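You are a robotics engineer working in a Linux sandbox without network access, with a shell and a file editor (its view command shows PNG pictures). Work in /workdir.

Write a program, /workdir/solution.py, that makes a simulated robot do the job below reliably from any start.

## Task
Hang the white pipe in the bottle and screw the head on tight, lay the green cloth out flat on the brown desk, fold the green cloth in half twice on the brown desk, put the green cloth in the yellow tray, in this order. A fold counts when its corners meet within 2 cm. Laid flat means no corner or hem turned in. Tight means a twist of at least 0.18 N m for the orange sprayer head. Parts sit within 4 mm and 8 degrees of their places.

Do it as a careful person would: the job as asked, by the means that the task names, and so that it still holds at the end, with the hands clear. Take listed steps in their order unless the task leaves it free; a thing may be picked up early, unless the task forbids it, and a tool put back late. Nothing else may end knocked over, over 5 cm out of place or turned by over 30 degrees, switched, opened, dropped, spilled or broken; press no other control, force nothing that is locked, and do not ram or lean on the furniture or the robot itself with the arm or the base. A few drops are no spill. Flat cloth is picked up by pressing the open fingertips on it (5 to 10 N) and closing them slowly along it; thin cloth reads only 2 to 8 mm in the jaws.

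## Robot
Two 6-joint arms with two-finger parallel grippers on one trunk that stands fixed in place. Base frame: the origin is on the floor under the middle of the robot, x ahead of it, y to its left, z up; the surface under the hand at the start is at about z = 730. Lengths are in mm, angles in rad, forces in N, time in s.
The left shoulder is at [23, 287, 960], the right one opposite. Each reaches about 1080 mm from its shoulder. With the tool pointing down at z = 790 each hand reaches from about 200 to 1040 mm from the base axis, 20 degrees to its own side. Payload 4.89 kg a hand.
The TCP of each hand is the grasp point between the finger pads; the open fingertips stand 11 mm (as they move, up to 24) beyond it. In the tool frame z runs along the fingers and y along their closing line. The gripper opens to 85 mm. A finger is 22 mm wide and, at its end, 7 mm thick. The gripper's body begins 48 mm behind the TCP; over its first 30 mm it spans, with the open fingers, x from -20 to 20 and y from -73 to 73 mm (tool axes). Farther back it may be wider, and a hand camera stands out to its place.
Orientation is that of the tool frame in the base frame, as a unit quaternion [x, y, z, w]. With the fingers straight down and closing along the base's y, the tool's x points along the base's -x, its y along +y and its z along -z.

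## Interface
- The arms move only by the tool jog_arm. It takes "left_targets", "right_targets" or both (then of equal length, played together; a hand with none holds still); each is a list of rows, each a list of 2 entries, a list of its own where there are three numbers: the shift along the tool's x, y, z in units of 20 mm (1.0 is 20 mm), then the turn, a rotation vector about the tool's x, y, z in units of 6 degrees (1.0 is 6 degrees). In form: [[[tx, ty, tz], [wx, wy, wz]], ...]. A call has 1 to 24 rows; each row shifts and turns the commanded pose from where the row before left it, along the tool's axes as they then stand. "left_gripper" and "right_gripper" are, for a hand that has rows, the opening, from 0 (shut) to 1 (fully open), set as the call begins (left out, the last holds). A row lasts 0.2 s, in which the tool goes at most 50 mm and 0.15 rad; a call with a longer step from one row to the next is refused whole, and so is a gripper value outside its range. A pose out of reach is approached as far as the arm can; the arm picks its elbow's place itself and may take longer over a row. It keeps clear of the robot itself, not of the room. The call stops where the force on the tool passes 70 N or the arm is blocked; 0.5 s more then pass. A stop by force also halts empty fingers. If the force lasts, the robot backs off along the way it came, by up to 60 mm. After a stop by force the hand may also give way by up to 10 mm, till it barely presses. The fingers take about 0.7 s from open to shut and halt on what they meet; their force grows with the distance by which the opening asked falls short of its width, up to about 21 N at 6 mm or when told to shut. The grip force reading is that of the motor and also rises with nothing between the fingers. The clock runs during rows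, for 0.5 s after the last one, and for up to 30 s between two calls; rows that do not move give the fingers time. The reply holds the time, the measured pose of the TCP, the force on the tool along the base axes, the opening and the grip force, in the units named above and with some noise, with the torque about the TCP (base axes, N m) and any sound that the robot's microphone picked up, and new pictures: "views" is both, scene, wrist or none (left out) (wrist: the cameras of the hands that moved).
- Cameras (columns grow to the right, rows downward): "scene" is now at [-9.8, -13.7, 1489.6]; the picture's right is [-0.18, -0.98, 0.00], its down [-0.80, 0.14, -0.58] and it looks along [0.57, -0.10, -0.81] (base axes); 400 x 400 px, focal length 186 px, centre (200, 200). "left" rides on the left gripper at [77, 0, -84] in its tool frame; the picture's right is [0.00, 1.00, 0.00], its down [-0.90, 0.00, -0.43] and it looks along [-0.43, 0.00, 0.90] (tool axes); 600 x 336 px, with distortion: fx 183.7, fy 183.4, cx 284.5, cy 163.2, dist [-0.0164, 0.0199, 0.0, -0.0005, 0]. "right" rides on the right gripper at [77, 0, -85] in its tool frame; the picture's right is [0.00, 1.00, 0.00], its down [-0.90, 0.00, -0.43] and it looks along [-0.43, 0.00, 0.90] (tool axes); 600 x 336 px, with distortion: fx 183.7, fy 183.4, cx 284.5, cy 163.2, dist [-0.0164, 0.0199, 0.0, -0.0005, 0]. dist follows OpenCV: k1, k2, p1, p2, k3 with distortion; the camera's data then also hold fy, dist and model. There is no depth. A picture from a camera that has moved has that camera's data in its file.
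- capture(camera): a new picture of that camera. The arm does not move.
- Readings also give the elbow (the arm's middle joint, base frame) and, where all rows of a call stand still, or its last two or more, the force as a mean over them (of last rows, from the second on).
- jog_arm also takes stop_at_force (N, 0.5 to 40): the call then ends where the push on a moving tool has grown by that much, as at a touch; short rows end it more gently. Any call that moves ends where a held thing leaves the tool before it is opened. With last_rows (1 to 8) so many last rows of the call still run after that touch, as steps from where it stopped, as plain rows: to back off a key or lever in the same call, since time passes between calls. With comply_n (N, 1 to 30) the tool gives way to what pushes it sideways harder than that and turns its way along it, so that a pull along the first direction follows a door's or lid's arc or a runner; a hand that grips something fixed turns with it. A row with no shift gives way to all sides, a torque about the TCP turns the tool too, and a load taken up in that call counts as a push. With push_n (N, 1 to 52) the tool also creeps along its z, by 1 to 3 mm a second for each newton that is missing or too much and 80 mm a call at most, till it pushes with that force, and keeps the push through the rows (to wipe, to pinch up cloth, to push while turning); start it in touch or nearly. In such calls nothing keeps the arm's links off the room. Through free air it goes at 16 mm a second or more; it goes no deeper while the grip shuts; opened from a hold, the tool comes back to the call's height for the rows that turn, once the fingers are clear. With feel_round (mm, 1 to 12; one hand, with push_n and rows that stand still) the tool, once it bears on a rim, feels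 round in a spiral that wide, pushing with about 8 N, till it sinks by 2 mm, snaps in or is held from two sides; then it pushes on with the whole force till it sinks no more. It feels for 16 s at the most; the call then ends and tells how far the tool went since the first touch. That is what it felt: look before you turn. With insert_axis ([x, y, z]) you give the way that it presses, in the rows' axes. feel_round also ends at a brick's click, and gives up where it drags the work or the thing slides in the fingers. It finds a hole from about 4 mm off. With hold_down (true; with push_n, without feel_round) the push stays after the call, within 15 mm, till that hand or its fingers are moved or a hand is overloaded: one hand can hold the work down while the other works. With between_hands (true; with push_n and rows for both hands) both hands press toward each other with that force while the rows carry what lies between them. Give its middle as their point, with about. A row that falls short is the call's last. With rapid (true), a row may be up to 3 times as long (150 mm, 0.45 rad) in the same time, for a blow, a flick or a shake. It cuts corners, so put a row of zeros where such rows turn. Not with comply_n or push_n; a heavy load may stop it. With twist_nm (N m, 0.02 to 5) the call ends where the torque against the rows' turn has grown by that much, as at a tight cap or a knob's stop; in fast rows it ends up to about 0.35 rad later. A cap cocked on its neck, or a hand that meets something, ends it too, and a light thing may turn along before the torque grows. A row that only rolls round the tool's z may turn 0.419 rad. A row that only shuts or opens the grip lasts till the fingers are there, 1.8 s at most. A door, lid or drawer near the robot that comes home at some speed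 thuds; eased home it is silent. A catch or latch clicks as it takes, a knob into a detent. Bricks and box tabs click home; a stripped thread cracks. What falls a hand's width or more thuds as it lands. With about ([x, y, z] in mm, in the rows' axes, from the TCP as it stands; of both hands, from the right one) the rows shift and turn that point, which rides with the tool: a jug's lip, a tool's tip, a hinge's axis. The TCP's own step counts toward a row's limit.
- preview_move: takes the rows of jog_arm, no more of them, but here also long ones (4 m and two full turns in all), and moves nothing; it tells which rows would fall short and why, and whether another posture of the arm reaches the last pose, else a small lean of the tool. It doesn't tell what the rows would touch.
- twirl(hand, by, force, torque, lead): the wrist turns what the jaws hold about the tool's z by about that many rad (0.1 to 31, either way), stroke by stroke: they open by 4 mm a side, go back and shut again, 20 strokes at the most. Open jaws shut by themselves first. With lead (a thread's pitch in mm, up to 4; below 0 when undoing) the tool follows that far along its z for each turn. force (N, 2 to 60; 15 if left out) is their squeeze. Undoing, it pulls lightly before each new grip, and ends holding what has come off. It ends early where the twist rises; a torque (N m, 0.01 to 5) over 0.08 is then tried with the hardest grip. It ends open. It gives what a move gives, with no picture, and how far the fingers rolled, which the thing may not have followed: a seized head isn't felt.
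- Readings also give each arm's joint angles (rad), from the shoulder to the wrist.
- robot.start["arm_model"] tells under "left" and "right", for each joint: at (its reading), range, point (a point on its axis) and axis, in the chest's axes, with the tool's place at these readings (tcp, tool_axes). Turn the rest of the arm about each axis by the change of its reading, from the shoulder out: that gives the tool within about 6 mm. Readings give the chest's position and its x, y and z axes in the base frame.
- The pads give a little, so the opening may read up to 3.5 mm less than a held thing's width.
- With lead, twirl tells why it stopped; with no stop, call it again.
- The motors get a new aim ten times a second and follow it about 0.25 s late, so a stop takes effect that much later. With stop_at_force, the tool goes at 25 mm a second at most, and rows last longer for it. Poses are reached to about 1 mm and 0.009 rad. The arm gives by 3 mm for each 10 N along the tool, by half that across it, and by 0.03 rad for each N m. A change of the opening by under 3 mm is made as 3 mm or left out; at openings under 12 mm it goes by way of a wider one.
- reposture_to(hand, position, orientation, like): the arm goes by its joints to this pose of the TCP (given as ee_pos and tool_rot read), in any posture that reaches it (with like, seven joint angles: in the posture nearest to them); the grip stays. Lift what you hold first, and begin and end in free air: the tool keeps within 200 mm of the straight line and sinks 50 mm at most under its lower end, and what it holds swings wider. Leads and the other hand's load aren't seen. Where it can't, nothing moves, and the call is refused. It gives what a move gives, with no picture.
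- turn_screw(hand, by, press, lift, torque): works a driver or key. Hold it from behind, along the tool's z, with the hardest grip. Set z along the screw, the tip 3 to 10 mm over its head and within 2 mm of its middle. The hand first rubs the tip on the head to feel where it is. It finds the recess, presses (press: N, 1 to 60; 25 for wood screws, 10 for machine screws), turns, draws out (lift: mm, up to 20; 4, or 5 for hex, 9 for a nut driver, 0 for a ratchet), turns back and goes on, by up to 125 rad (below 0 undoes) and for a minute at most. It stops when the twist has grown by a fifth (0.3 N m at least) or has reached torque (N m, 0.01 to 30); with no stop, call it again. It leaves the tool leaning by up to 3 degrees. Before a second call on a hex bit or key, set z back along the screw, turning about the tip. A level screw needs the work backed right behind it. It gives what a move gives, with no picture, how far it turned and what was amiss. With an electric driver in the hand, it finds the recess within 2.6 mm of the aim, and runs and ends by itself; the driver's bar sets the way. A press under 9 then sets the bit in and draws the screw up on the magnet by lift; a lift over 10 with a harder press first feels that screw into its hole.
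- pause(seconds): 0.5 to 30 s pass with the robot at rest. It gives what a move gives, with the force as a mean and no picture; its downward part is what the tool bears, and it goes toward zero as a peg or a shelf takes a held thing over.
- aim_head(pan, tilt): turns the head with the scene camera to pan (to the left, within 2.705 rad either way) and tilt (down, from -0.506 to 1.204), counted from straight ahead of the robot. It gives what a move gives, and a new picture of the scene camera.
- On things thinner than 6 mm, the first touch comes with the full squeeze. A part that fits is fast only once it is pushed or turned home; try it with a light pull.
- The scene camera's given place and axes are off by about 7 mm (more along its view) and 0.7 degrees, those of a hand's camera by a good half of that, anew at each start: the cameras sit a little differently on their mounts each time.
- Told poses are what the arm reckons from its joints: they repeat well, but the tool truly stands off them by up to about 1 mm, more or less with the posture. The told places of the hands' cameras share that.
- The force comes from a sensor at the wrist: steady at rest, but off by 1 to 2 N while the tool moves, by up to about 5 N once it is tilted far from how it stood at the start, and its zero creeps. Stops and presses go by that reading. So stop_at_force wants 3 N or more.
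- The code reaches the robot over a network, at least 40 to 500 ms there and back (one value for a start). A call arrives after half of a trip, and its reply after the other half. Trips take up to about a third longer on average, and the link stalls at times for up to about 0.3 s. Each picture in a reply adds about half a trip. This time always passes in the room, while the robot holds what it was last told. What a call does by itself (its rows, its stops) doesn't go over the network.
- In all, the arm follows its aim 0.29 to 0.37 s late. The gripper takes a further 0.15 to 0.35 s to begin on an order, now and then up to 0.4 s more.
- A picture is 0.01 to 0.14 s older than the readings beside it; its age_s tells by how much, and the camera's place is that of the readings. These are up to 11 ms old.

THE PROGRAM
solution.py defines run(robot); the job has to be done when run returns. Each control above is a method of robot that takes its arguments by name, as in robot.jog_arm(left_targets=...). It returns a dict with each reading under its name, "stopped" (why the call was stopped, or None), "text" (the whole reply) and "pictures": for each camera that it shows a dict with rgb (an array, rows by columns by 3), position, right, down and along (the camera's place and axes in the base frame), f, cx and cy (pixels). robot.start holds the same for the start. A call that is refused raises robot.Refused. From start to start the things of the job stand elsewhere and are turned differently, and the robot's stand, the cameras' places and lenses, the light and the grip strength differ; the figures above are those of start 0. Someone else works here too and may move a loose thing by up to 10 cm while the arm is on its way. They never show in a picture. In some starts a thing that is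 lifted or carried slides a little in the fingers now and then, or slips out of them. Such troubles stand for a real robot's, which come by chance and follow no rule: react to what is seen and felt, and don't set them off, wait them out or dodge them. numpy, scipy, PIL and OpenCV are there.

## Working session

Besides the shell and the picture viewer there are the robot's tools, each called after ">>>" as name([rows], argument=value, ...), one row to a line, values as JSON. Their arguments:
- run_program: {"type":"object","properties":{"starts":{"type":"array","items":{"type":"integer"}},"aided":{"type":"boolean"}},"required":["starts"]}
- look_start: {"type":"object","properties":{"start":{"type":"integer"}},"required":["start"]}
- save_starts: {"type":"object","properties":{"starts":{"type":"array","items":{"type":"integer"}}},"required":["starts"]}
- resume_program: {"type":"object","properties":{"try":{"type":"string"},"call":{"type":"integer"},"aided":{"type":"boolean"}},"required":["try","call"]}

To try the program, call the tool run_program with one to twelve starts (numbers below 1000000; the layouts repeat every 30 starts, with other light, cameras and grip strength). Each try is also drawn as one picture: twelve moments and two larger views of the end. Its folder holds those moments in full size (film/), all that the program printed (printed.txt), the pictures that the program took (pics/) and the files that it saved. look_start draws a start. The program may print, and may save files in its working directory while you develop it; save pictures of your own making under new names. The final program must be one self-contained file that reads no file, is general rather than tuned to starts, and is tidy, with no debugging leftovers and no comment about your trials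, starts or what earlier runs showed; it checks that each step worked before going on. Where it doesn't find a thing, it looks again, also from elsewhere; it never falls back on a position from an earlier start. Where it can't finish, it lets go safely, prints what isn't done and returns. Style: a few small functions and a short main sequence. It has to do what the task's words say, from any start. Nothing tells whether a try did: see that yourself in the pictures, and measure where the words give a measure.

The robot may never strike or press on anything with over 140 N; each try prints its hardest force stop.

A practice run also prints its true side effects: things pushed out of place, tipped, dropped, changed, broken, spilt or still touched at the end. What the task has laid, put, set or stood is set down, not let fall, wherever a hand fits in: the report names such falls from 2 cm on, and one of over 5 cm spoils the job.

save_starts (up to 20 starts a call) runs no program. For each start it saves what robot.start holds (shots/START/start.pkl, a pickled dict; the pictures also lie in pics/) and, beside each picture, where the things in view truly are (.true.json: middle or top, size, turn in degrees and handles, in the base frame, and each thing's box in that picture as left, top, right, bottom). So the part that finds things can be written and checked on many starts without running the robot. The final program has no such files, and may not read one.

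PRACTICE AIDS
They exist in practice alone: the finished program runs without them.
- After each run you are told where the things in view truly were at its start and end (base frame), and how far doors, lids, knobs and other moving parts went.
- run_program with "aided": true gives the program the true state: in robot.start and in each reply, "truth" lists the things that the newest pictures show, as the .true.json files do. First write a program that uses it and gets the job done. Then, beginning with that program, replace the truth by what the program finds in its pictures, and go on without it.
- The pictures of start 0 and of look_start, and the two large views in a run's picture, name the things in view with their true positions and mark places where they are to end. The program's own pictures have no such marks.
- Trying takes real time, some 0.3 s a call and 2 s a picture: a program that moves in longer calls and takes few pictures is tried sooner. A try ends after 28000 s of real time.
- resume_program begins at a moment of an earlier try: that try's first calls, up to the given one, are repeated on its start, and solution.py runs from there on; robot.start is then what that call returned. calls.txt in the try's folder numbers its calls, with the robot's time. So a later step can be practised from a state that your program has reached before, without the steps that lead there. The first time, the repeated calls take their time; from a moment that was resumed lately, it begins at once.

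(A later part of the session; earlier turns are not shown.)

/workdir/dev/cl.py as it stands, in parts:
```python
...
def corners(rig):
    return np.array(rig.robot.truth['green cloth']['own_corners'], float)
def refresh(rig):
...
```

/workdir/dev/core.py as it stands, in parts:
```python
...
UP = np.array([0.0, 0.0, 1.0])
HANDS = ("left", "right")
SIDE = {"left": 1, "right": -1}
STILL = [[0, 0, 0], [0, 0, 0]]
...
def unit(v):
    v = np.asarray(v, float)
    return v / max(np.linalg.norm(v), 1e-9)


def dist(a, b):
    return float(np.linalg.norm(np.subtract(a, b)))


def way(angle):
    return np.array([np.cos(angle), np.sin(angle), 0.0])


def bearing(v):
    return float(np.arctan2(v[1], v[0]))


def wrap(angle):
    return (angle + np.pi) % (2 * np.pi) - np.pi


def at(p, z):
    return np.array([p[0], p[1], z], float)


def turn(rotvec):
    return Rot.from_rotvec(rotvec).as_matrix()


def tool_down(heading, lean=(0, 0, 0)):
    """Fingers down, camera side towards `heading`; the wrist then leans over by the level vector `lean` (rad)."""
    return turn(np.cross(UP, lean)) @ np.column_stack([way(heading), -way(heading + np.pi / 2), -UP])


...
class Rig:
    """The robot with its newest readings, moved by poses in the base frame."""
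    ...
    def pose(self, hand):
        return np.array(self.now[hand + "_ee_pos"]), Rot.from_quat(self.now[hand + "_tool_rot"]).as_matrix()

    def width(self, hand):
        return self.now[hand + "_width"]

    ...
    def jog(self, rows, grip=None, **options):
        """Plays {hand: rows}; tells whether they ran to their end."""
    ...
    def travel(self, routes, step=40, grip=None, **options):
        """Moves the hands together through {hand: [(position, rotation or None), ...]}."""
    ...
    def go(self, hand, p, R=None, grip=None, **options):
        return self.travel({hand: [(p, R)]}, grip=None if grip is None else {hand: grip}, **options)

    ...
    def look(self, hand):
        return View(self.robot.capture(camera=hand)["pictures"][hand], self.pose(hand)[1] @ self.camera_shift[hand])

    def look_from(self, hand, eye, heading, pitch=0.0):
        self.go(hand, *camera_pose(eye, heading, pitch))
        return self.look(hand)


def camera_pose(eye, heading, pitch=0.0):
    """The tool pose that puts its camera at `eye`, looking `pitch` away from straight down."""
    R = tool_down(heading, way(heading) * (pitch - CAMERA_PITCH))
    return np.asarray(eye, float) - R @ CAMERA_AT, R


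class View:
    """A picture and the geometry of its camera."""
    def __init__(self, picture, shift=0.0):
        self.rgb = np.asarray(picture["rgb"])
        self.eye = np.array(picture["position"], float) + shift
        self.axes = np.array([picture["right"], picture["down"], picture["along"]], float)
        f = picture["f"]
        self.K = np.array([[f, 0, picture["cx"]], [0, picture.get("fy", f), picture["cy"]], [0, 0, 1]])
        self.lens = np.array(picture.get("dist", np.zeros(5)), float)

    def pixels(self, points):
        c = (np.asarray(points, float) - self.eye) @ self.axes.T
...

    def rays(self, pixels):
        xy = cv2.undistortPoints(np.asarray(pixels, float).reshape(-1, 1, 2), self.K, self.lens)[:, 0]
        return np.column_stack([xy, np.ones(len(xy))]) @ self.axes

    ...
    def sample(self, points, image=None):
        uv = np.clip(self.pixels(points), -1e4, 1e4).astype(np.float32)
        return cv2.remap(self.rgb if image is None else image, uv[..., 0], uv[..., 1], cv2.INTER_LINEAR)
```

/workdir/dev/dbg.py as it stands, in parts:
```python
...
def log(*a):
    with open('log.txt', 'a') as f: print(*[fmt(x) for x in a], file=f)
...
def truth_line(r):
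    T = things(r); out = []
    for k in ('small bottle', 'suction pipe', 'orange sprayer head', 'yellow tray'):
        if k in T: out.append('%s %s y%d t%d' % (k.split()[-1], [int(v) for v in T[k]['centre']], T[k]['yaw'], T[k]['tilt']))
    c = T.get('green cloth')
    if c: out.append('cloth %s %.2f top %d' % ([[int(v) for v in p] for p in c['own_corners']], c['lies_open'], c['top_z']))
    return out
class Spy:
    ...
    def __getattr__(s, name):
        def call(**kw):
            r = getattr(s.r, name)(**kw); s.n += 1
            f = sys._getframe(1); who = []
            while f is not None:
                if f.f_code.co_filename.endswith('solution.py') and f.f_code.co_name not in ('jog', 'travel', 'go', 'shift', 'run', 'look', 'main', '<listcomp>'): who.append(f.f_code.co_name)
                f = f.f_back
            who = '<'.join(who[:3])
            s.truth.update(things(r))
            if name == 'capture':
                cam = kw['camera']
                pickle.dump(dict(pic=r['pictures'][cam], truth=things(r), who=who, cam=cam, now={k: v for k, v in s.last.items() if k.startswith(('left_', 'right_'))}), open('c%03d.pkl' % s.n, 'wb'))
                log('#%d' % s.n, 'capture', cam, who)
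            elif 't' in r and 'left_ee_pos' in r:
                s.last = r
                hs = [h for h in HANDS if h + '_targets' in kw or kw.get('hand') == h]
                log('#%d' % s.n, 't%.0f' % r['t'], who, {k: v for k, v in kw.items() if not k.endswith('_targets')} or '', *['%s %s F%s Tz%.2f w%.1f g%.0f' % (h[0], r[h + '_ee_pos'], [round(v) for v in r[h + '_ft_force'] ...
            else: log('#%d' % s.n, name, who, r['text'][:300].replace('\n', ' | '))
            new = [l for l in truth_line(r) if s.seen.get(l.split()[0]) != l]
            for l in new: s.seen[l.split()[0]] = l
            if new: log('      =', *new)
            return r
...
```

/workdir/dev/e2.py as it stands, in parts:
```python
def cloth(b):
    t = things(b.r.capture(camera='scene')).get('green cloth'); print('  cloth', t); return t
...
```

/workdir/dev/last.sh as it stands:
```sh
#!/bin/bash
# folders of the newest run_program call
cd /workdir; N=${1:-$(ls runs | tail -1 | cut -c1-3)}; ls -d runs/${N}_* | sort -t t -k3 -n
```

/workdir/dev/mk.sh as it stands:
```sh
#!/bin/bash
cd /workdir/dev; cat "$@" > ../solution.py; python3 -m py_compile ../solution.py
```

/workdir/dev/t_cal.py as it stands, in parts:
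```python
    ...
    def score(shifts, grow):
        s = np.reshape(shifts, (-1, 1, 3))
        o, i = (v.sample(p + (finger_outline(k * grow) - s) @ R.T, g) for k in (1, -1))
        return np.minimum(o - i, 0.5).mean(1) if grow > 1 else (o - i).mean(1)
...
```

```bash
cd /workdir/dev
cat > see.py <<'E'


# ---- Seeing

DESK = 730.0


def smooth(image, sigma):
    return cv2.GaussianBlur(np.asarray(image, np.float32), (0, 0), sigma)


def disc(radius):
    return cv2.getStructuringElement(cv2.MORPH_ELLIPSE, (2 * radius + 1,) * 2)


def lattice(*axes):
    return np.stack(np.meshgrid(*axes, indexing="ij"), -1).reshape(-1, len(axes))


def climb(score, start, steps, rounds=4):
    """The parameters near `start` with the best score; `score` rates many rows of parameters at once."""
    best, steps = np.array(start, float), np.array(steps, float)
    for _ in range(rounds):
        trials = best + lattice(*[np.arange(-3, 4)] * len(best)) * steps
        scores = score(trials)
        best, steps = trials[np.argmax(scores)], steps / 2.5
    return best, float(scores.max())


def finger_outline(margin):
    """Points along the edges of both open finger pads, `margin` outside them (tool frame)."""
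    x, y, z = 11 + margin, 42.5 - margin, 7.5 + margin
    edges = [([x, 44, z], [x, 47.5, z]), ([9, y, z], [-9, y, z]), ([-x, y, 5], [-x, y, -19])]
    half = np.vstack([np.linspace(a, b, 10) for a, b in edges])
    return np.vstack([half, half * [1, -1, 1]])


def camera_error(view, p, R):
    """How far the camera sits off its told place (tool frame), from where the open fingers show."""
    light = np.log(smooth(view.rgb.mean(2), 0.6) + 8)

    def contrast(shifts, margin=0.7, cap=2.0):
        outer, inner = (view.sample(p + (finger_outline(m) - shifts[:, None]) @ R.T, light) for m in (margin, -margin))
        return np.minimum(outer - inner, cap).mean(1)

    trials = lattice(np.arange(-11, 12), np.arange(-11, 12), np.arange(-18, 19, 1.5))
    return climb(contrast, trials[np.argmax(contrast(trials, 1.2, 0.5))], [0.5, 0.5, 0.8])[0]


class Plan:
    """A level square of the room as a view shows it from above; rows run along x, columns along y."""

    def __init__(self, view, centre, half, z, pitch):
        self.origin, self.pitch = at(centre, z) - [half, half, 0], pitch
        n = int(2 * half / pitch) + 1
        self.points = self.place(np.indices((n, n)).transpose(1, 2, 0))
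        self.rgb = view.sample(self.points).astype(np.float32)
        self.seen = view.sample(self.points, view.clear) > 0.99

    def place(self, cells):
        cells = np.asarray(cells, float)
        return self.origin + np.concatenate([cells, 0 * cells[..., :1]], -1) * self.pitch

    def read(self, image, points):
        cells = ((np.asarray(points) - self.origin) / self.pitch).astype(np.float32)
        return cv2.remap(np.asarray(image, np.float32), cells[..., 1], cells[..., 0], cv2.INTER_LINEAR)


def greenness(plan):
    rgb = smooth(plan.rgb, 1.2 / plan.pitch) + 4
    green = np.log(rgb[..., 1] / rgb[..., 0])
    blue = np.log(rgb[..., 2] / rgb[..., 0])
    plain = plan.seen & (green < np.percentile(green[plan.seen], 50))
    green -= np.median(green[plain])
    blue -= np.median(blue[plain])
    return (green - 0.6 * np.maximum(blue, 0)) * plan.seen
E
python3 - <<'E'
import re
s=open('core.py').read()
s=s.replace('''        self.lens = np.array(picture.get("dist", np.zeros(5)), float)
''','''        self.lens = np.array(picture.get("dist", np.zeros(5)), float)
        self.clear = np.ones(self.rgb.shape[:2], np.float32)
''')
open('core.py','w').write(s)
E
cat > tlib.py <<'E'
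import pickle, glob, copy, sys, os
exec(open('/workdir/dev/core.py').read()); exec(open('/workdir/dev/see.py').read())
np.set_printoptions(precision=1, suppress=True, linewidth=170)
_cal = {}
def start_cal(s, h):
    if (s, h) not in _cal:
        d = pickle.load(open(f'/workdir/shots/{s}/start.pkl', 'rb'))
        _cal[s, h] = camera_error(View(d['pictures'][h]), np.array(d[h + '_ee_pos']), Rot.from_quat(d[h + '_tool_rot']).as_matrix())
    return _cal[s, h]
def load(f):
    d = pickle.load(open(f, 'rb')); h = d['cam']; s = int(f.split('_start')[1].split('/')[0])
    if h == 'scene': return View(d['pic']), None, None, d['truth'], d
    p, R = np.array(d['now'][h + '_ee_pos']), Rot.from_quat(d['now'][h + '_tool_rot']).as_matrix()
    sh = d['shift'] if 'shift' in d else start_cal(s, h)
    return View(d['pic'], R @ sh), p, R, d['truth'], d
def tile(ims, cols, out='/workdir/tmp/m.png'):
    ims = [np.clip(i if i.ndim == 3 else np.dstack([i] * 3), 0, 255).astype(np.uint8) for i in ims]
    H, W = max(i.shape[0] for i in ims), max(i.shape[1] for i in ims); M = np.zeros((H * ((len(ims) + cols - 1) // cols), W * cols, 3), np.uint8)
    for k, im in enumerate(ims): M[k // cols * H:k // cols * H + im.shape[0], k % cols * W:k % cols * W + im.shape[1]] = im
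    cv2.imwrite(out, M[..., ::-1])
E
cat > t_g.py <<'E'
exec(open('/workdir/dev/tlib.py').read())
BA={0:[1.39,-5.28,3.19],1:[-1.28,1.97,-5.45],2:[4.05,.52,-11.27],5:[5.28,3.13,-10.9],7:[.74,2.37,-1.47],8:[-.58,-.94,5.46],10:[.36,1.53,-3.12],11:[4.45,-1.71,6.63]}
for s,b in BA.items(): print(s, start_cal(s,'left')-b)
fs = [sorted(glob.glob(f'/workdir/runs/{r}/c*.pkl'))[-1] for r in ('014_start0','014_start2','014_start3','014_start6','017_start0')]
a=[];b=[]
for f in fs:
    v,p,R,T,d=load(f); P=Plan(v,T['green cloth']['centre'],290,731,2); a.append(P.rgb[::-1,::-1]*1.4); b.append(greenness(P)[::-1,::-1]*600+60)
tile(a+b,5)
E
python3 t_g.py
```

```text
0 [-0.   0.4  0.1]
1 [-1.2 -0.3  1.6]
2 [-1.7  0.5  3.2]
5 [-0.8  0.8  0.8]
7 [-0.8  0.5  0.9]
8 [ 0.1 -0.1 -0.3]
10 [ 0.7  0.6 -0.6]
11 [-1.1 -1.1  0.3]
```

View /workdir/tmp/m.png

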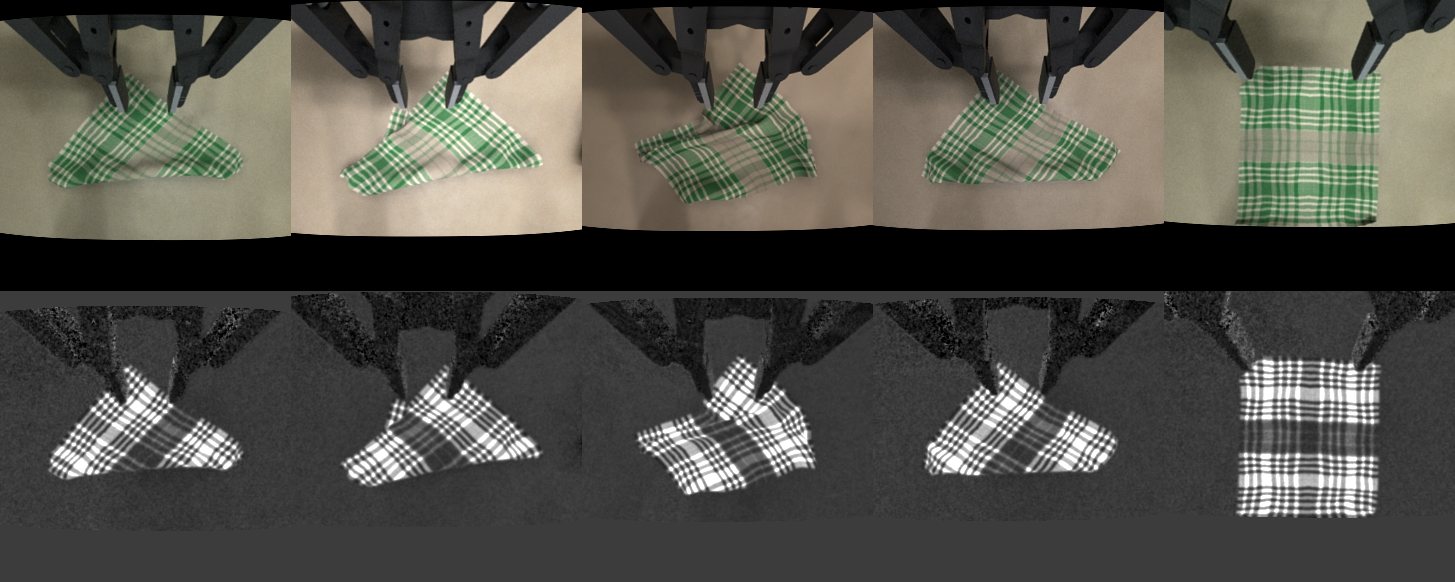

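```bash
cd /workdir/dev; python3 - <<'E'
s=open('core.py').read()
s=s.replace('''        return View(self.robot.capture(camera=hand)["pictures"][hand], self.pose(hand)[1] @ self.camera_shift[hand])
''','''        p, R = self.pose(hand)
        view = View(self.robot.capture(camera=hand)["pictures"][hand], R @ self.camera_shift[hand])
        for part in gripper_parts(self.width(hand)):
            view.hide(p + part @ R.T)
        return view
''')
s=s.replace('''        self.go(hand, *camera_pose(eye, heading, pitch))
        return self.look(hand)
''','''        self.go(hand, *camera_pose(eye, heading, pitch), grip=grip)
        return self.look(hand)
''').replace("def look_from(self, hand, eye, heading, pitch=0.0):","def look_from(self, hand, eye, heading, pitch=0.0, grip=None):")
s=s.replace('''def camera_pose(''','''def gripper_parts(opening):
    """Corner points of both fingers and the palm (tool frame)."""
    y, tip = opening / 2, 25 - 14 * (opening / 85) ** 3
    finger = np.array([[x, a, z] for x in (-14, 14) for a, z in
                       ((y - 2, tip), (y + 11, tip), (y + 40, tip - 52), (80, -62), (y - 4, -45))])
    return finger, finger * [1, -1, 1], lattice([-38, 38], [-45, 45], [-55, -70])


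def camera_pose(''')
s=s.replace('''    def rays(self, pixels):''','''    def hide(self, points):
        cv2.fillConvexPoly(self.clear, cv2.convexHull(self.pixels(points).astype(np.int32)), 0)

    def rays(self, pixels):''')
open('core.py','w').write(s)
d=open('dbg.py').read()
d=d.replace("who=who, cam=cam,","who=who, cam=cam, **({'shift': s.rig.camera_shift[cam]} if getattr(s.__dict__.get('rig'), 'camera_shift', {}).get(cam, np.zeros(1)).any() else {}),")
open('dbg.py','w').write(d)
t=open('tlib.py').read()
t=t.replace("    return View(d['pic'], R @ sh), p, R, d['truth'], d","    v = View(d['pic'], R @ sh)\n    for part in gripper_parts(d['now'][h + '_width']): v.hide(p + part @ R.T)\n    return v, p, R, d['truth'], d")
open('tlib.py','w').write(t)
E
cat >> see.py <<'E'


def cloth_points(view, around, half=330):
    """The desk points that the green of the cloth covers in a view."""
    plan = Plan(view, around, half, DESK + 1, 2.0)
    green = greenness(plan)
    mask = cv2.morphologyEx((green > 0.16).astype(np.uint8), cv2.MORPH_CLOSE, disc(4))
    labels, n = ndimage.label(mask)
    weight = ndimage.sum(green > 0.3, labels, np.arange(n + 1))
    if weight[1:].sum() < 60:
        return None
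    main = labels == 1 + np.argmax(weight[1:])
    near = np.unique(labels[ndimage.distance_transform_edt(~main) < 42])
    mask = np.isin(labels, [k for k in near if k and weight[k] > 12]).astype(np.uint8)
    return plan.place(np.argwhere(cv2.morphologyEx(mask, cv2.MORPH_CLOSE, disc(8))))


def tip_of(points, direction):
    """The outermost point of the cloth in a direction, and the way from there into the cloth."""
    reach = points @ direction
    tip = points[reach > reach.max() - 2].mean(0)
    return tip, unit(points[np.linalg.norm(points - tip, axis=1) < 45].mean(0) - tip)
E
cat > cloth.py <<'E'


# ---- The cloth

TOUCH = DESK + 25
NEAR, FAR = 345.0, 685.0
PARK = {"left": ([430, 480, 1100], tool_down(np.pi)), "right": ([430, -300, 1100], tool_down(np.pi))}


def across(direction, prefer=np.pi):
    """The tool rotation whose jaws close along a level direction."""
    heading = bearing(direction) + np.pi / 2
    return tool_down(min((heading, heading + np.pi), key=lambda h: abs(wrap(h - prefer))))


def pinch(rig, spots, opening=46):
    """Pinches up the cloth at {hand: (point, rotation)}; tells whether every hand holds it."""
    rig.travel({h: [(at(rig.pose(h)[0], max(rig.pose(h)[0][2], 860)), None), (at(p, 860), R), (at(p, TOUCH + 12), R)]
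                for h, (p, R) in spots.items()}, grip={h: opening for h in spots})
    for hand, (p, R) in spots.items():
        rig.go(hand, at(p, TOUCH - 12), R, step=4, stop_at_force=4)
    rig.jog({h: [STILL] * 5 for h in spots}, {h: 0 for h in spots}, push_n=7)
    return all(rig.width(h) > 1 for h in spots)


def let_go(rig, hands, opening=50):
    rig.jog({h: [STILL] * 2 for h in hands}, {h: opening for h in hands})
    rig.travel({h: [(rig.pose(h)[0] + 90 * UP, None)] for h in hands})


def sweep(rig, y, drop, start, end):
    """Lifts the cloth held by both hands, pulls it taut along y, and draws it down onto the desk along x."""
    (pl, Rl), (pr, Rr) = rig.pose("left"), rig.pose("right")
    spin = turn(UP * wrap(np.pi / 2 - bearing(pl - pr)))
    span, top = np.linalg.norm((pl - pr)[:2]), TOUCH + drop + 25
    middle = (pl + pr) / 2
    rig.travel({h: [(at(middle + (p - middle) * 0.92, max(p[2], TOUCH + drop / 2)), None),
                    ([start, y + SIDE[h] * span * 0.44, top], spin @ R)]
                for h, p, R in (("left", pl, Rl), ("right", pr, Rr))}, step=25)
    rig.travel({h: [([start, y + SIDE[h] * 215, top], None)] for h in HANDS}, step=4, stop_at_force=3)
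    half = dist(rig.pose("left")[0], rig.pose("right")[0]) / 2 - 2
    path = [(0, drop - 15), (0.45, drop * 0.48), (0.82, drop * 0.13), (1, 5)]
    rig.travel({h: [([start + (end - start) * s, y + SIDE[h] * half, TOUCH + z], None) for s, z in path]
                for h in HANDS}, step=25)
    return 2 * half


def survey(rig, hand, around, height=450):
    view = rig.look_from(hand, at(around, DESK + height), np.pi, 0.25, grip=85)
    return cloth_points(view, around)
E
cat > pre.py <<'E'
def begin(robot):
    robot = Spy(robot); rig = Rig(robot); robot.rig = rig
    if 'left' in robot.start.get('pictures', {}) and robot.start['t'] == 0:
        for h in HANDS: rig.camera_shift[h] = camera_error(View(robot.start['pictures'][h]), *rig.pose(h))
    else:
        for h in HANDS:
            if rig.width(h) > 80: rig.camera_shift[h] = camera_error(rig.look(h), *rig.pose(h))
    log('shift', *rig.camera_shift.values())
    return robot, rig
def work_y(robot):
    t = robot.truth['yellow tray']; a = np.radians(t['yaw'])
    return max(t['centre'][1] + 135 * abs(np.sin(a)) + 113 * abs(np.cos(a)) + 250, 80)
E
cat > e16.py <<'E'
def run(robot):
    robot, rig = begin(robot); y = work_y(robot); Y = way(np.pi / 2); X = way(0)
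    c = np.array(robot.truth['green cloth']['centre'])
    P = survey(rig, 'left', c, 280)
    tip, inward = tip_of(P, unit([.4, 1, 0])); log('tip', tip, inward)
    pinch(rig, {'left': (tip + inward * 20, across(inward))})
    R = tool_down(np.pi)
    rig.travel({'left': [(at(rig.pose('left')[0], 900), None), ([480, y - 140, 1175], R), ([480, y - 130, 1125], R), ([480, y + 30, 980], R), ([480, y + 200, 880], R)]}, step=28)
    P = survey(rig, 'right', [480, y - 130, 0], 260)
    tip, inward = tip_of(P, -Y); log('tip', tip, inward)
    pinch(rig, {'right': (tip + inward * 20, across(inward))})
    log('span', sweep(rig, y, 215, NEAR + 20, NEAR + 250))
    let_go(rig, ['right'])
    P = survey(rig, 'right', [NEAR + 130, y - 60, 0], 330)
    tip, inward = tip_of(P, -X); log('tip', tip, inward)
    pinch(rig, {'right': (tip + inward * 18, across(inward, np.pi * .75))})
    log('span', sweep(rig, y, 310, FAR, NEAR))
    let_go(rig, HANDS)
    rig.go('right', *PARK['right'], grip=85)
    P = survey(rig, 'left', [500, y, 0])
E
./mk.sh core.py see.py cloth.py dbg.py pre.py e16.py
```

```text
(no output)
```

>>> run_program(starts=[0,1,2,3,5,7,8,10], aided=true)

```text
start 0: the program ran to its end; ended at 92 s after 31 calls; force stops 0; side effects: none; picture: runs/021_start0/film.png
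truly, at the start (base frame, mm): small bottle middle [513.0, -252.0, 809.0], turned 88.0 degrees; suction pipe middle [563.0, -395.0, 741.0], turned 88.0 degrees; orange sprayer head middle [613.0, -270.0, 764.0], turned 88.0 degrees; green cloth middle [594.0, 196.0, 753.0], its own corners [[619.0, 189.0, 734.0], [629.0, 97.0, 747.0], [576.0, 127.0, 737.0], [641.0, 296.0, 732.0]], 19% lying open; brown desk top [613.0, -95.0, 730.0], turned -90.0 degrees; round tray top [566.0, -333.0, 734.0], turned 88.0 degrees; yellow tray middle [566.0, -333.0, 756.0], turned 88.0 degrees
truly, at the end (base frame, mm): small bottle middle [513.0, -252.0, 809.0], turned 88.0 degrees; suction pipe middle [563.0, -395.0, 741.0], turned 88.0 degrees; orange sprayer head middle [613.0, -270.0, 764.0], turned 88.0 degrees; green cloth middle [503.0, -115.0, 737.0], its own corners [[312.0, -140.0, 731.0], [578.0, -148.0, 752.0], [588.0, -45.0, 731.0], [523.0, -132.0, 731.0]], 42% lying open; brown desk top [613.0, -95.0, 730.0], turned -90.0 degrees; round tray top [566.0, -333.0, 734.0], turned 88.0 degrees; yellow tray middle [566.0, -333.0, 756.0], turned 88.0 degrees

start 1: the program ran to its end; ended at 90 s after 30 calls; force stops 0; side effects: none; picture: runs/021_start1/film.png
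truly, at the start (base frame, mm): small bottle middle [596.0, -223.0, 809.0], turned 64.0 degrees; suction pipe middle [582.0, -373.0, 741.0], turned 64.0 degrees; orange sprayer head middle [679.0, -281.0, 764.0], turned 64.0 degrees; green cloth middle [634.0, 144.0, 752.0], its own corners [[660.0, 129.0, 731.0], [658.0, 44.0, 746.0], [577.0, 119.0, 761.0], [695.0, 241.0, 732.0]], 22% lying open; brown desk top [713.0, -145.0, 730.0], turned -90.0 degrees; round tray top [610.0, -319.0, 734.0], turned 64.0 degrees; yellow tray middle [610.0, -319.0, 756.0], turned 64.0 degrees
truly, at the end (base frame, mm): small bottle middle [596.0, -223.0, 809.0], turned 64.0 degrees; suction pipe middle [582.0, -373.0, 741.0], turned 64.0 degrees; orange sprayer head middle [679.0, -281.0, 764.0], turned 64.0 degrees; green cloth middle [469.0, 202.0, 739.0], its own corners [[476.0, 262.0, 732.0], [594.0, 136.0, 731.0], [526.0, 359.0, 731.0], [281.0, 240.0, 734.0]], 57% lying open; brown desk top [713.0, -145.0, 730.0], turned -90.0 degrees; round tray top [610.0, -319.0, 734.0], turned 64.0 degrees; yellow tray middle [610.0, -319.0, 756.0], turned 64.0 degrees

start 2: the program ran to its end; ended at 86 s after 31 calls; force stops 0; side effects: none; picture: runs/021_start2/film.png
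truly, at the start (base frame, mm): small bottle middle [401.0, -266.0, 809.0], turned 163.0 degrees; suction pipe middle [552.0, -256.0, 741.0], turned 163.0 degrees; orange sprayer head middle [446.0, -175.0, 764.0], turned 163.0 degrees; green cloth middle [540.0, 185.0, 749.0], its own corners [[590.0, 203.0, 732.0], [637.0, 119.0, 758.0], [498.0, 191.0, 731.0], [552.0, 293.0, 738.0]], 27% lying open; brown desk top [613.0, -45.0, 730.0], turned -90.0 degrees; round tray top [494.0, -237.0, 734.0], turned 163.0 degrees; yellow tray middle [494.0, -237.0, 756.0], turned 163.0 degrees
truly, at the end (base frame, mm): small bottle middle [401.0, -266.0, 809.0], turned 163.0 degrees; suction pipe middle [552.0, -256.0, 741.0], turned 163.0 degrees; orange sprayer head middle [446.0, -175.0, 764.0], turned 163.0 degrees; green cloth middle [458.0, 165.0, 735.0], its own corners [[595.0, 299.0, 731.0], [604.0, 30.0, 731.0], [351.0, 73.0, 731.0], [332.0, 259.0, 747.0]], 81% lying open; brown desk top [613.0, -45.0, 730.0], turned -90.0 degrees; round tray top [494.0, -237.0, 734.0], turned 163.0 degrees; yellow tray middle [494.0, -237.0, 756.0], turned 163.0 degrees

start 3: the program ran to its end; ended at 85 s after 30 calls; force stops 0; side effects: none; picture: runs/021_start3/film.png
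truly, at the start (base frame, mm): small bottle middle [558.0, -317.0, 809.0], turned 136.0 degrees; suction pipe middle [698.0, -375.0, 741.0], turned 136.0 degrees; orange sprayer head middle [639.0, -255.0, 764.0], turned 136.0 degrees; green cloth middle [583.0, 212.0, 752.0], its own corners [[627.0, 196.0, 731.0], [616.0, 111.0, 741.0], [529.0, 259.0, 733.0], [650.0, 283.0, 731.0]], 23% lying open; brown desk top [663.0, -95.0, 730.0], turned -90.0 degrees; round tray top [654.0, -332.0, 734.0], turned 136.0 degrees; yellow tray middle [654.0, -332.0, 756.0], turned 136.0 degrees
truly, at the end (base frame, mm): small bottle middle [558.0, -317.0, 809.0], turned 136.0 degrees; suction pipe middle [698.0, -375.0, 741.0], turned 136.0 degrees; orange sprayer head middle [639.0, -255.0, 764.0], turned 136.0 degrees; green cloth middle [399.0, 107.0, 738.0], its own corners [[362.0, -33.0, 731.0], [570.0, 23.0, 737.0], [317.0, 76.0, 739.0], [317.0, 224.0, 731.0]], 50% lying open; brown desk top [663.0, -95.0, 730.0], turned -90.0 degrees; round tray top [654.0, -332.0, 734.0], turned 136.0 degrees; yellow tray middle [654.0, -332.0, 756.0], turned 136.0 degrees

start 5: the program ran to its end; ended at 86 s after 31 calls; force stops 0; side effects: none; picture: runs/021_start5/film.png
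truly, at the start (base frame, mm): small bottle middle [686.0, -351.0, 809.0], turned -155.0 degrees; suction pipe middle [792.0, -243.0, 741.0], turned -155.0 degrees; orange sprayer head middle [658.0, -254.0, 764.0], turned -155.0 degrees; green cloth middle [691.0, 148.0, 754.0], its own corners [[717.0, 156.0, 735.0], [756.0, 76.0, 739.0], [649.0, 138.0, 787.0], [696.0, 270.0, 731.0]], 23% lying open; brown desk top [713.0, -145.0, 730.0], turned -90.0 degrees; round tray top [736.0, -268.0, 734.0], turned -155.0 degrees; yellow tray middle [736.0, -268.0, 756.0], turned -155.0 degrees
truly, at the end (base frame, mm): small bottle middle [686.0, -351.0, 809.0], turned -155.0 degrees; suction pipe middle [792.0, -243.0, 741.0], turned -155.0 degrees; orange sprayer head middle [658.0, -254.0, 764.0], turned -155.0 degrees; green cloth middle [473.0, 318.0, 738.0], its own corners [[512.0, 385.0, 731.0], [566.0, 258.0, 731.0], [542.0, 464.0, 729.0], [307.0, 351.0, 731.0]], 54% lying open; brown desk top [713.0, -145.0, 730.0], turned -90.0 degrees; round tray top [736.0, -268.0, 734.0], turned -155.0 degrees

start 7: the program ran to its end; ended at 85 s after 30 calls; force stops 0; side effects: none; picture: runs/021_start7/film.png
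truly, at the start (base frame, mm): small bottle middle [754.0, -464.0, 809.0], turned -93.0 degrees; suction pipe middle [706.0, -320.0, 741.0], turned -93.0 degrees; orange sprayer head middle [654.0, -444.0, 764.0], turned -93.0 degrees; green cloth middle [571.0, 212.0, 749.0], its own corners [[601.0, 203.0, 731.0], [627.0, 126.0, 739.0], [527.0, 196.0, 766.0], [609.0, 335.0, 732.0]], 23% lying open; brown desk top [663.0, -45.0, 730.0], turned -90.0 degrees; round tray top [702.0, -382.0, 734.0], turned -93.0 degrees; yellow tray middle [702.0, -382.0, 756.0], turned -93.0 degrees
truly, at the end (base frame, mm): small bottle middle [754.0, -464.0, 809.0], turned -93.0 degrees; suction pipe middle [706.0, -320.0, 741.0], turned -93.0 degrees; orange sprayer head middle [654.0, -444.0, 764.0], turned -93.0 degrees; green cloth middle [455.0, 78.0, 736.0], its own corners [[575.0, 77.0, 742.0], [615.0, -29.0, 731.0], [309.0, -37.0, 734.0], [328.0, 170.0, 731.0]], 67% lying open; brown desk top [663.0, -45.0, 730.0], turned -90.0 degrees; round tray top [702.0, -382.0, 734.0], turned -93.0 degrees

start 8: the program ran to its end; ended at 79 s after 30 calls; force stops 0; side effects: none; picture: runs/021_start8/film.png
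truly, at the start (base frame, mm): small bottle middle [666.0, -435.0, 809.0], turned -93.0 degrees; suction pipe middle [618.0, -291.0, 741.0], turned -93.0 degrees; orange sprayer head middle [567.0, -415.0, 764.0], turned -93.0 degrees; green cloth middle [707.0, 222.0, 753.0], its own corners [[738.0, 220.0, 731.0], [760.0, 141.0, 742.0], [659.0, 180.0, 755.0], [739.0, 330.0, 732.0]], 21% lying open; brown desk top [713.0, -45.0, 730.0], turned -90.0 degrees; round tray top [615.0, -352.0, 734.0], turned -93.0 degrees; yellow tray middle [615.0, -352.0, 756.0], turned -93.0 degrees
truly, at the end (base frame, mm): small bottle middle [666.0, -435.0, 809.0], turned -93.0 degrees; suction pipe middle [618.0, -291.0, 741.0], turned -93.0 degrees; orange sprayer head middle [567.0, -415.0, 764.0], turned -93.0 degrees; green cloth middle [438.0, 81.0, 732.0], its own corners [[316.0, -69.0, 735.0], [516.0, -22.0, 731.0], [579.0, 233.0, 731.0], [312.0, 234.0, 732.0]], 94% lying open; brown desk top [713.0, -45.0, 730.0], turned -90.0 degrees; round tray top [615.0, -352.0, 734.0], turned -93.0 degrees; yellow tray middle [615.0, -352.0, 756.0], turned -93.0 degrees

start 10: the program ran to its end; ended at 89 s after 32 calls; force stops 0; side effects: none; picture: runs/021_start10/film.png
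truly, at the start (base frame, mm): small bottle middle [440.0, -398.0, 809.0], turned 150.0 degrees; suction pipe middle [590.0, -422.0, 741.0], turned 150.0 degrees; orange sprayer head middle [504.0, -319.0, 764.0], turned 150.0 degrees; green cloth middle [635.0, 299.0, 753.0], its own corners [[689.0, 287.0, 731.0], [678.0, 206.0, 761.0], [588.0, 329.0, 731.0], [693.0, 385.0, 735.0]], 25% lying open; brown desk top [663.0, 5.0, 730.0], turned -90.0 degrees; round tray top [537.0, -391.0, 734.0], turned 150.0 degrees; yellow tray middle [537.0, -391.0, 756.0], turned 150.0 degrees
truly, at the end (base frame, mm): small bottle middle [440.0, -398.0, 809.0], turned 150.0 degrees; suction pipe middle [590.0, -422.0, 741.0], turned 150.0 degrees; orange sprayer head middle [504.0, -319.0, 764.0], turned 150.0 degrees; green cloth middle [497.0, 276.0, 739.0], its own corners [[627.0, 335.0, 731.0], [557.0, 215.0, 731.0], [491.0, 336.0, 738.0], [345.0, 286.0, 731.0]], 43% lying open; brown desk top [663.0, 5.0, 730.0], turned -90.0 degrees; round tray top [537.0, -391.0, 734.0], turned 150.0 degrees; yellow tray middle [537.0, -391.0, 756.0], turned 150.0 degrees
```

```bash
cd /workdir; cat > dev/sheet.py <<'E'
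#!/usr/bin/env python3
"""sheet.py run cols pitch half [who-substring] [starts]: top views of the survey captures, one row per start"""
exec(open('/workdir/dev/tlib.py').read())
run, cols, pitch, half = sys.argv[1], int(sys.argv[2]), float(sys.argv[3]), float(sys.argv[4]); key = sys.argv[5] if len(sys.argv) > 5 else 'survey'
ims = []
for r in sorted(glob.glob(f'/workdir/runs/{run}_start*'), key=lambda r: int(r.split('start')[1])):
    if len(sys.argv) > 6 and r.split('start')[1] not in sys.argv[6].split(','): continue
    row = []
    for f in sorted(glob.glob(r + '/c*.pkl')):
        d = pickle.load(open(f, 'rb'))
        if key not in d['who'] or d['cam'] == 'scene': continue
        v, p, R, T, d = load(f); c = T.get('green cloth')
        ctr = np.array(c['centre'] if c else v.eye, float); P = Plan(v, ctr, half, 731, pitch)
        im = np.ascontiguousarray(np.clip(P.rgb[::-1, ::-1] * 115 / max(np.median(P.rgb[P.seen]), 30), 0, 255).astype(np.uint8))
        for i, k in enumerate(c['own_corners'] if c else []):
            u = (int((ctr[1] + half - k[1]) / pitch), int((ctr[0] + half - k[0]) / pitch))
            cv2.circle(im, u, 2, (255, 0, 0), -1); cv2.putText(im, str(i), (u[0] + 3, u[1] - 3), 0, .35, (255, 255, 0))
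        cv2.putText(im, r.split('start')[1] + '/' + f[-7:-4] + (' %.2f' % c['lies_open'] if c else ''), (2, 10), 0, .35, (255, 255, 255)); row.append(im)
    if cols > 0: ims += (row + [np.zeros((1, 1, 3))] * cols)[:cols] if len(row) <= cols else row[-cols:]
    else: ims += row
tile(ims, int(os.environ.get('W', abs(cols))))
E
chmod +x dev/sheet.py; W=8 dev/sheet.py 021 4 2.7 260; for r in $(dev/last.sh); do echo $r $(grep -h -e span $r/log.txt | xargs) $(grep -h "push_n" $r/log.txt | grep -o " w[0-9.]*" | xargs) $(grep -c -i -e "reach" -e "thud" -e "left the" $r/log.txt); done
```

```text
runs/021_start0 span 327.10 span 424.00 w1.2 w2.8 w2.5 1
runs/021_start1 span 318.90 span 268.82 w2.0 w3.2 w2.0 1
runs/021_start2 span 349.31 span 176.66 w6.4 w2.6 w3.8 1
runs/021_start3 span 272.80 span 208.01 w3.6 w4.0 w2.3 0
runs/021_start5 span 322.30 span 426.50 w3.2 w2.9 w0.0 0
runs/021_start7 span 317.11 span 195.45 w3.2 w3.6 w2.5 0
runs/021_start8 span 292.00 span 242.34 w2.0 w2.7 w2.3 0
runs/021_start10 span 290.22 span 427.50 w2.4 w6.4 w0.0 3
```

View /workdir/tmp/m.png

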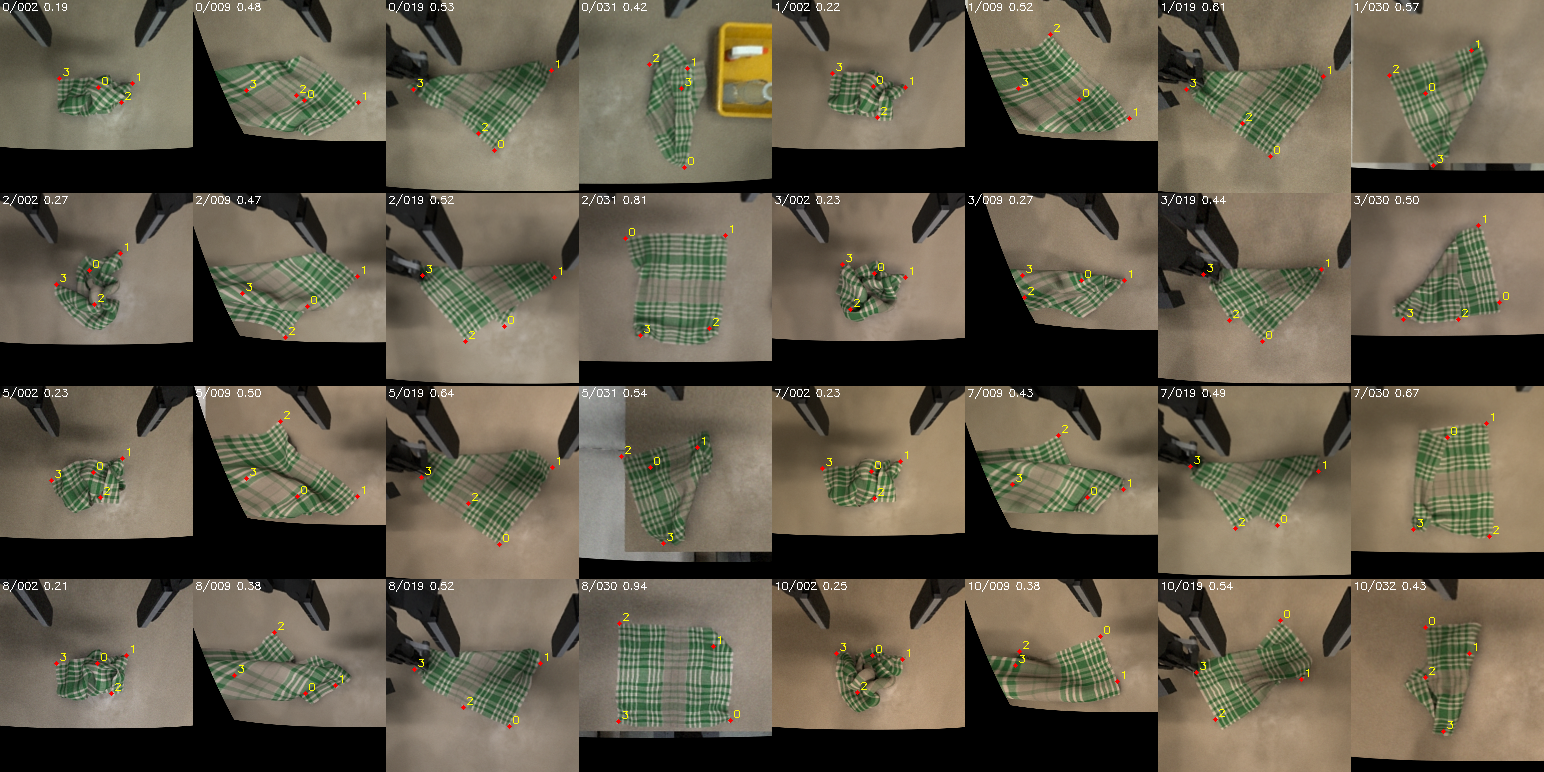

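```bash
cd /workdir; f(){ grep -v -e capture -e "look_from" runs/021_start$1/log.txt | sed -e 's/= bottle.*cloth/= cloth/' -e "s/{'[^}]*}//" -e 's/stopped in row.*as was asked[^a-z].*/STOP/' -e 's/Tz[-0-9.]* //g' -e 's/\.[0-9]//g' -e 's/, /,/g' | cut -c1-150 | sed -n "$2"; }; f 0 '3,22p'; echo; f 5 '22,36p'; echo; f 1 '24,44p'; grep -h -i -o -e ".\{60\}reach.\{60\}" -e ".\{30\}thud.*" runs/021_start*/log.txt | head
```

```text
tip [631,287,731] [-0,-0,0]
#3 t7 pinch  l [617,273,767] F[0,0,0] w46 g0
      = cloth [[619,189,733],[628,97,748],[575,129,737],[641,301,732]] 00 top 798
#4 t9 pinch  l [617,273,754] F[0,1,2] w46 g0 STOP
      = cloth [[624,189,732],[627,96,750],[572,128,740],[643,307,732]] 01 top 796
#5 t11 pinch  l [617,272,756] F[-1,0,8] w1 g21
      = cloth [[660,198,731],[639,106,749],[584,143,737],[655,324,732]] 02 top 791
#6 t17   l [480,-55,1146] F[0,0,-1] w0 g21
      = cloth [[474,-20,879],[445,-84,781],[475,-13,899],[471,-38,1066]] 06 top 1125
#7 t21   l [480,279,878] F[0,0,0] w0 g21
      = cloth [[450,126,731],[443,-21,735],[461,148,732],[476,284,793]] 08 top 857
      = cloth [[450,127,731],[443,-20,735],[461,148,732],[477,282,793]] 08 top 856
tip [440,-8,731] [0,1,0]
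#10 t27 pinch  r [440,12,768] F[0,0,0] w46 g0
      = cloth [[450,127,731],[443,-20,735],[461,148,732],[476,282,792]] 08 top 856
#11 t29 pinch  r [441,12,752] F[0,0,2] w46 g0 STOP
      = cloth [[450,127,731],[443,-20,730],[461,148,732],[476,282,793]] 08 top 856
#12 t36 pinch  r [441,12,755] F[-1,-1,8] w2 g10
      = cloth [[449,127,731],[444,3,730],[461,148,731],[476,283,793]] 07 top 857
#13 t39 sweep  l [364,198,994] F[0,0,-1] w0 g21 r [364,-39,993] F[0,0,-1] w2 g10

#13 t38 sweep  l [364,260,995] F[0,0,0] w3 g5 r [364,22,992] F[0,0,-1] w2 g24
      = cloth [[337,110,783],[373,18,959],[499,205,809],[357,265,950]] 02 top 983
#14 t42 sweep  l [365,304,994] F[0,-2,0] w3 g6 r [365,-22,993] F[0,2,0] w2 g24 STOP
      = cloth [[322,115,820],[374,-27,960],[432,188,817],[357,312,950]] 04 top 984
#15 t45 sweep  l [595,302,760] F[-1,-2,0] w3 g5 r [593,-19,759] F[0,1,0] w2 g24
      = cloth [[406,108,736],[603,-27,731],[516,192,731],[584,321,731]] 01 top 753
span 3220
#16 t47 let_go  r [593,-19,759] F[0,0,0] w50 g0
      = cloth [[403,111,736],[601,-29,731],[514,195,731],[584,321,731]] 03 top 755
#17 t48 let_go  r [593,-19,849] F[0,0,-1] w50 g0
      = cloth [[403,111,736],[611,-31,731],[514,195,731],[584,321,731]] 04 top 753
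tip [413,113,731] [1,0,0]
#20 t55 pinch  r [430,116,767] F[0,0,0] w46 g0
#21 t57 pinch  r [431,116,753] F[0,0,1] w46 g0 STOP
      = cloth [[403,112,730],[611,-31,731],[514,195,731],[584,321,731]] 03 top 753

#14 t44 sweep  l [364,262,994] F[0,-4,0] w2 g37 r [364,-60,993] F[0,2,0] w3 g11 STOP
      = cloth [[320,80,816],[365,-65,959],[400,151,817],[359,277,926]] 01 top 984
#15 t48 sweep  l [595,260,761] F[0,-2,0] w2 g37 r [595,-57,760] F[0,3,0] w3 g12
      = cloth [[405,75,732],[597,-66,731],[491,149,731],[580,304,734]] 09 top 751
span 3180
#16 t50 let_go  r [595,-57,760] F[0,0,0] w49 g0
      = cloth [[401,77,732],[616,-66,731],[490,153,731],[581,304,735]] 01 top 751
#17 t52 let_go  r [595,-57,849] F[0,1,0] w49 g0
tip [409,81,731] [1,0,0]
#20 t59 pinch  r [427,83,766] F[0,0,0] w46 g0
#21 t61 pinch  r [427,84,753] F[0,0,2] w46 g0 STOP
      = cloth [[401,77,730],[616,-66,731],[490,153,731],[581,304,735]] 01 top 751
#22 t68 pinch  r [428,84,755] F[-1,2,6] w2 g6
      = cloth [[424,81,730],[606,-64,731],[490,153,731],[581,304,735]] 01 top 752
#23 t73 sweep  l [684,208,1090] F[0,-1,-1] w2 g36 r [684,-5,1086] F[0,0,0] w1 g3
      = cloth [[678,-24,1059],[705,-6,829],[680,288,874],[663,220,1026]] 01 top 1081
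#24 t75 sweep  l [684,238,1090] F[-1,0,0] w2 g37 r [685,-34,1087] F[0,1,0] w0 g0 stopped in row 8 (right hand): the held thing left the tool; the comm
      = cloth [[619,299,871],[643,349,786],[666,350,887],[657,254,1033]] 05 top 1081
#25 t80 sweep  l [344,236,759] F[0,0,0] w2 g37 r [344,-31,760] F[0,0,0] w0 g0
      = cloth [[476,262,731],[595,136,731],[525,359,731],[311,264,734]] 05 top 766
span 2682
 103.0, 895.1] F[1, 0, 0] Tz0.01 w46.0 g0 right hand out of reach, approached as far as the arm can: row 11 (row 11: the arm 
 102.8, 895.0] F[1, 0, 0] Tz0.01 w46.0 g0 right hand out of reach, approached as far as the arm can: row 1 (row 1: the arm wo
 102.8, 895.1] F[1, 0, 0] Tz0.00 w46.0 g0 right hand out of reach, approached as far as the arm can: row 1 (row 1: the arm wo
189.3, 887.1] F[0, -1, 0] Tz0.01 w46.4 g0 right hand out of reach, approached as far as the arm can: row 11 (row 11: the arm 
```

```bash
cd /workdir/dev
cat > t_p.py <<'E'
exec(open('/workdir/dev/tlib.py').read())
v,p,R,T,d=load('/workdir/runs/016_start0/c002.pkl'); K=np.array(T['green cloth']['own_corners'],float)
v2,p,R,T2,d=load('/workdir/runs/021_start8/c030.pkl'); K2=np.array(T2['green cloth']['own_corners'],float)
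v3,p,R,T3,d=load('/workdir/runs/019_start0/c010.pkl')
v4,p,R,T4,d=load('/workdir/runs/017_start0/c024.pkl'); K4=np.array(T4['green cloth']['own_corners'],float)
ims=[]
for v,o,a in ((v2,K2[2],bearing(K2[3]-K2[2])),(v4,K4[2],bearing(K4[1]-K4[2]))):
    e=way(a); n=way(a+np.pi/2)
    P=Plan(v,o+e*150+n*140*(1 if v is v2 else -1),260,731,1); g=greenness(P)
    s=1 if v is v2 else -1
    A=np.arange(-15,340.); B=np.arange(-15,340.)
    Q=o+e*A[:,None,None]+s*n*B[None,:,None]
    G=P.read(g,Q); C=P.read(P.rgb,Q); ims+= [cv2.resize(C*1.5,None,fx=2,fy=2)]
    if v is v4:
        print('along 320:', np.round(G[:, 15+20:15+70].mean(1)[5:185:2]*100).astype(int).tolist())
        print('along 280:', np.round(G[15+20:15+110].mean(0)[5:165:2]*100).astype(int).tolist())
        print('beige 280:', np.round(G[15+140:15+175].mean(0)[5:165:2]*100).astype(int).tolist())
tile(ims,2)
E
python3 t_p.py
```

```text
along 320: [0, 0, 0, 0, 0, 0, 0, 1, 3, 4, 4, 2, 1, 1, 4, 7, 9, 7, 4, 3, 4, 25, 31, 26, 15, 9, 12, 22, 30, 28, 18, 10, 10, 18, 27, 32, 32, 31, 31, 31, 31, 32, 32, 31, 30, 25, 16, 10, 12, 21, 29, 29, 19, 10, 11, 19, 30, 32, 23, 13, 10, 17, 28, 34, 32, 24, 14, 8, 5, 4, 3, 3, 3, 3, 3, 3, 5, 6, 5, 4, 3, 3, 4, 4, 3, 3, 4, 5, 6, 5]
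along 280: [-1, -1, 0, 3, 6, 9, 11, 11, 12, 16, 24, 29, 26, 18, 12, 10, 11, 14, 20, 27, 27, 20, 14, 10, 10, 12, 17, 24, 29, 29, 29, 29, 29, 31, 32, 28, 22, 15, 12, 11, 13, 18, 25, 29, 25, 17, 12, 11, 13, 17, 25, 29, 26, 19, 14, 11, 11, 11, 13, 20, 29, 33, 29, 21, 14, 11, 11, 10, 10, 10, 11, 11, 10, 10, 10, 10, 11, 10, 10, 10]
beige 280: [-1, -1, -1, 0, -1, -1, -1, 0, 1, 4, 5, 4, 2, 0, -1, -1, 0, 2, 4, 5, 4, 2, 0, -1, 0, 1, 4, 6, 7, 7, 8, 8, 8, 8, 8, 8, 6, 3, 1, 0, 1, 3, 6, 9, 8, 5, 2, 1, 1, 2, 5, 7, 8, 6, 3, 1, 0, 0, 0, 2, 5, 6, 6, 4, 1, 0, -1, -1, -2, -1, -1, -1, -1, -1, -1, -1, -1, -1, -1, -1]
```

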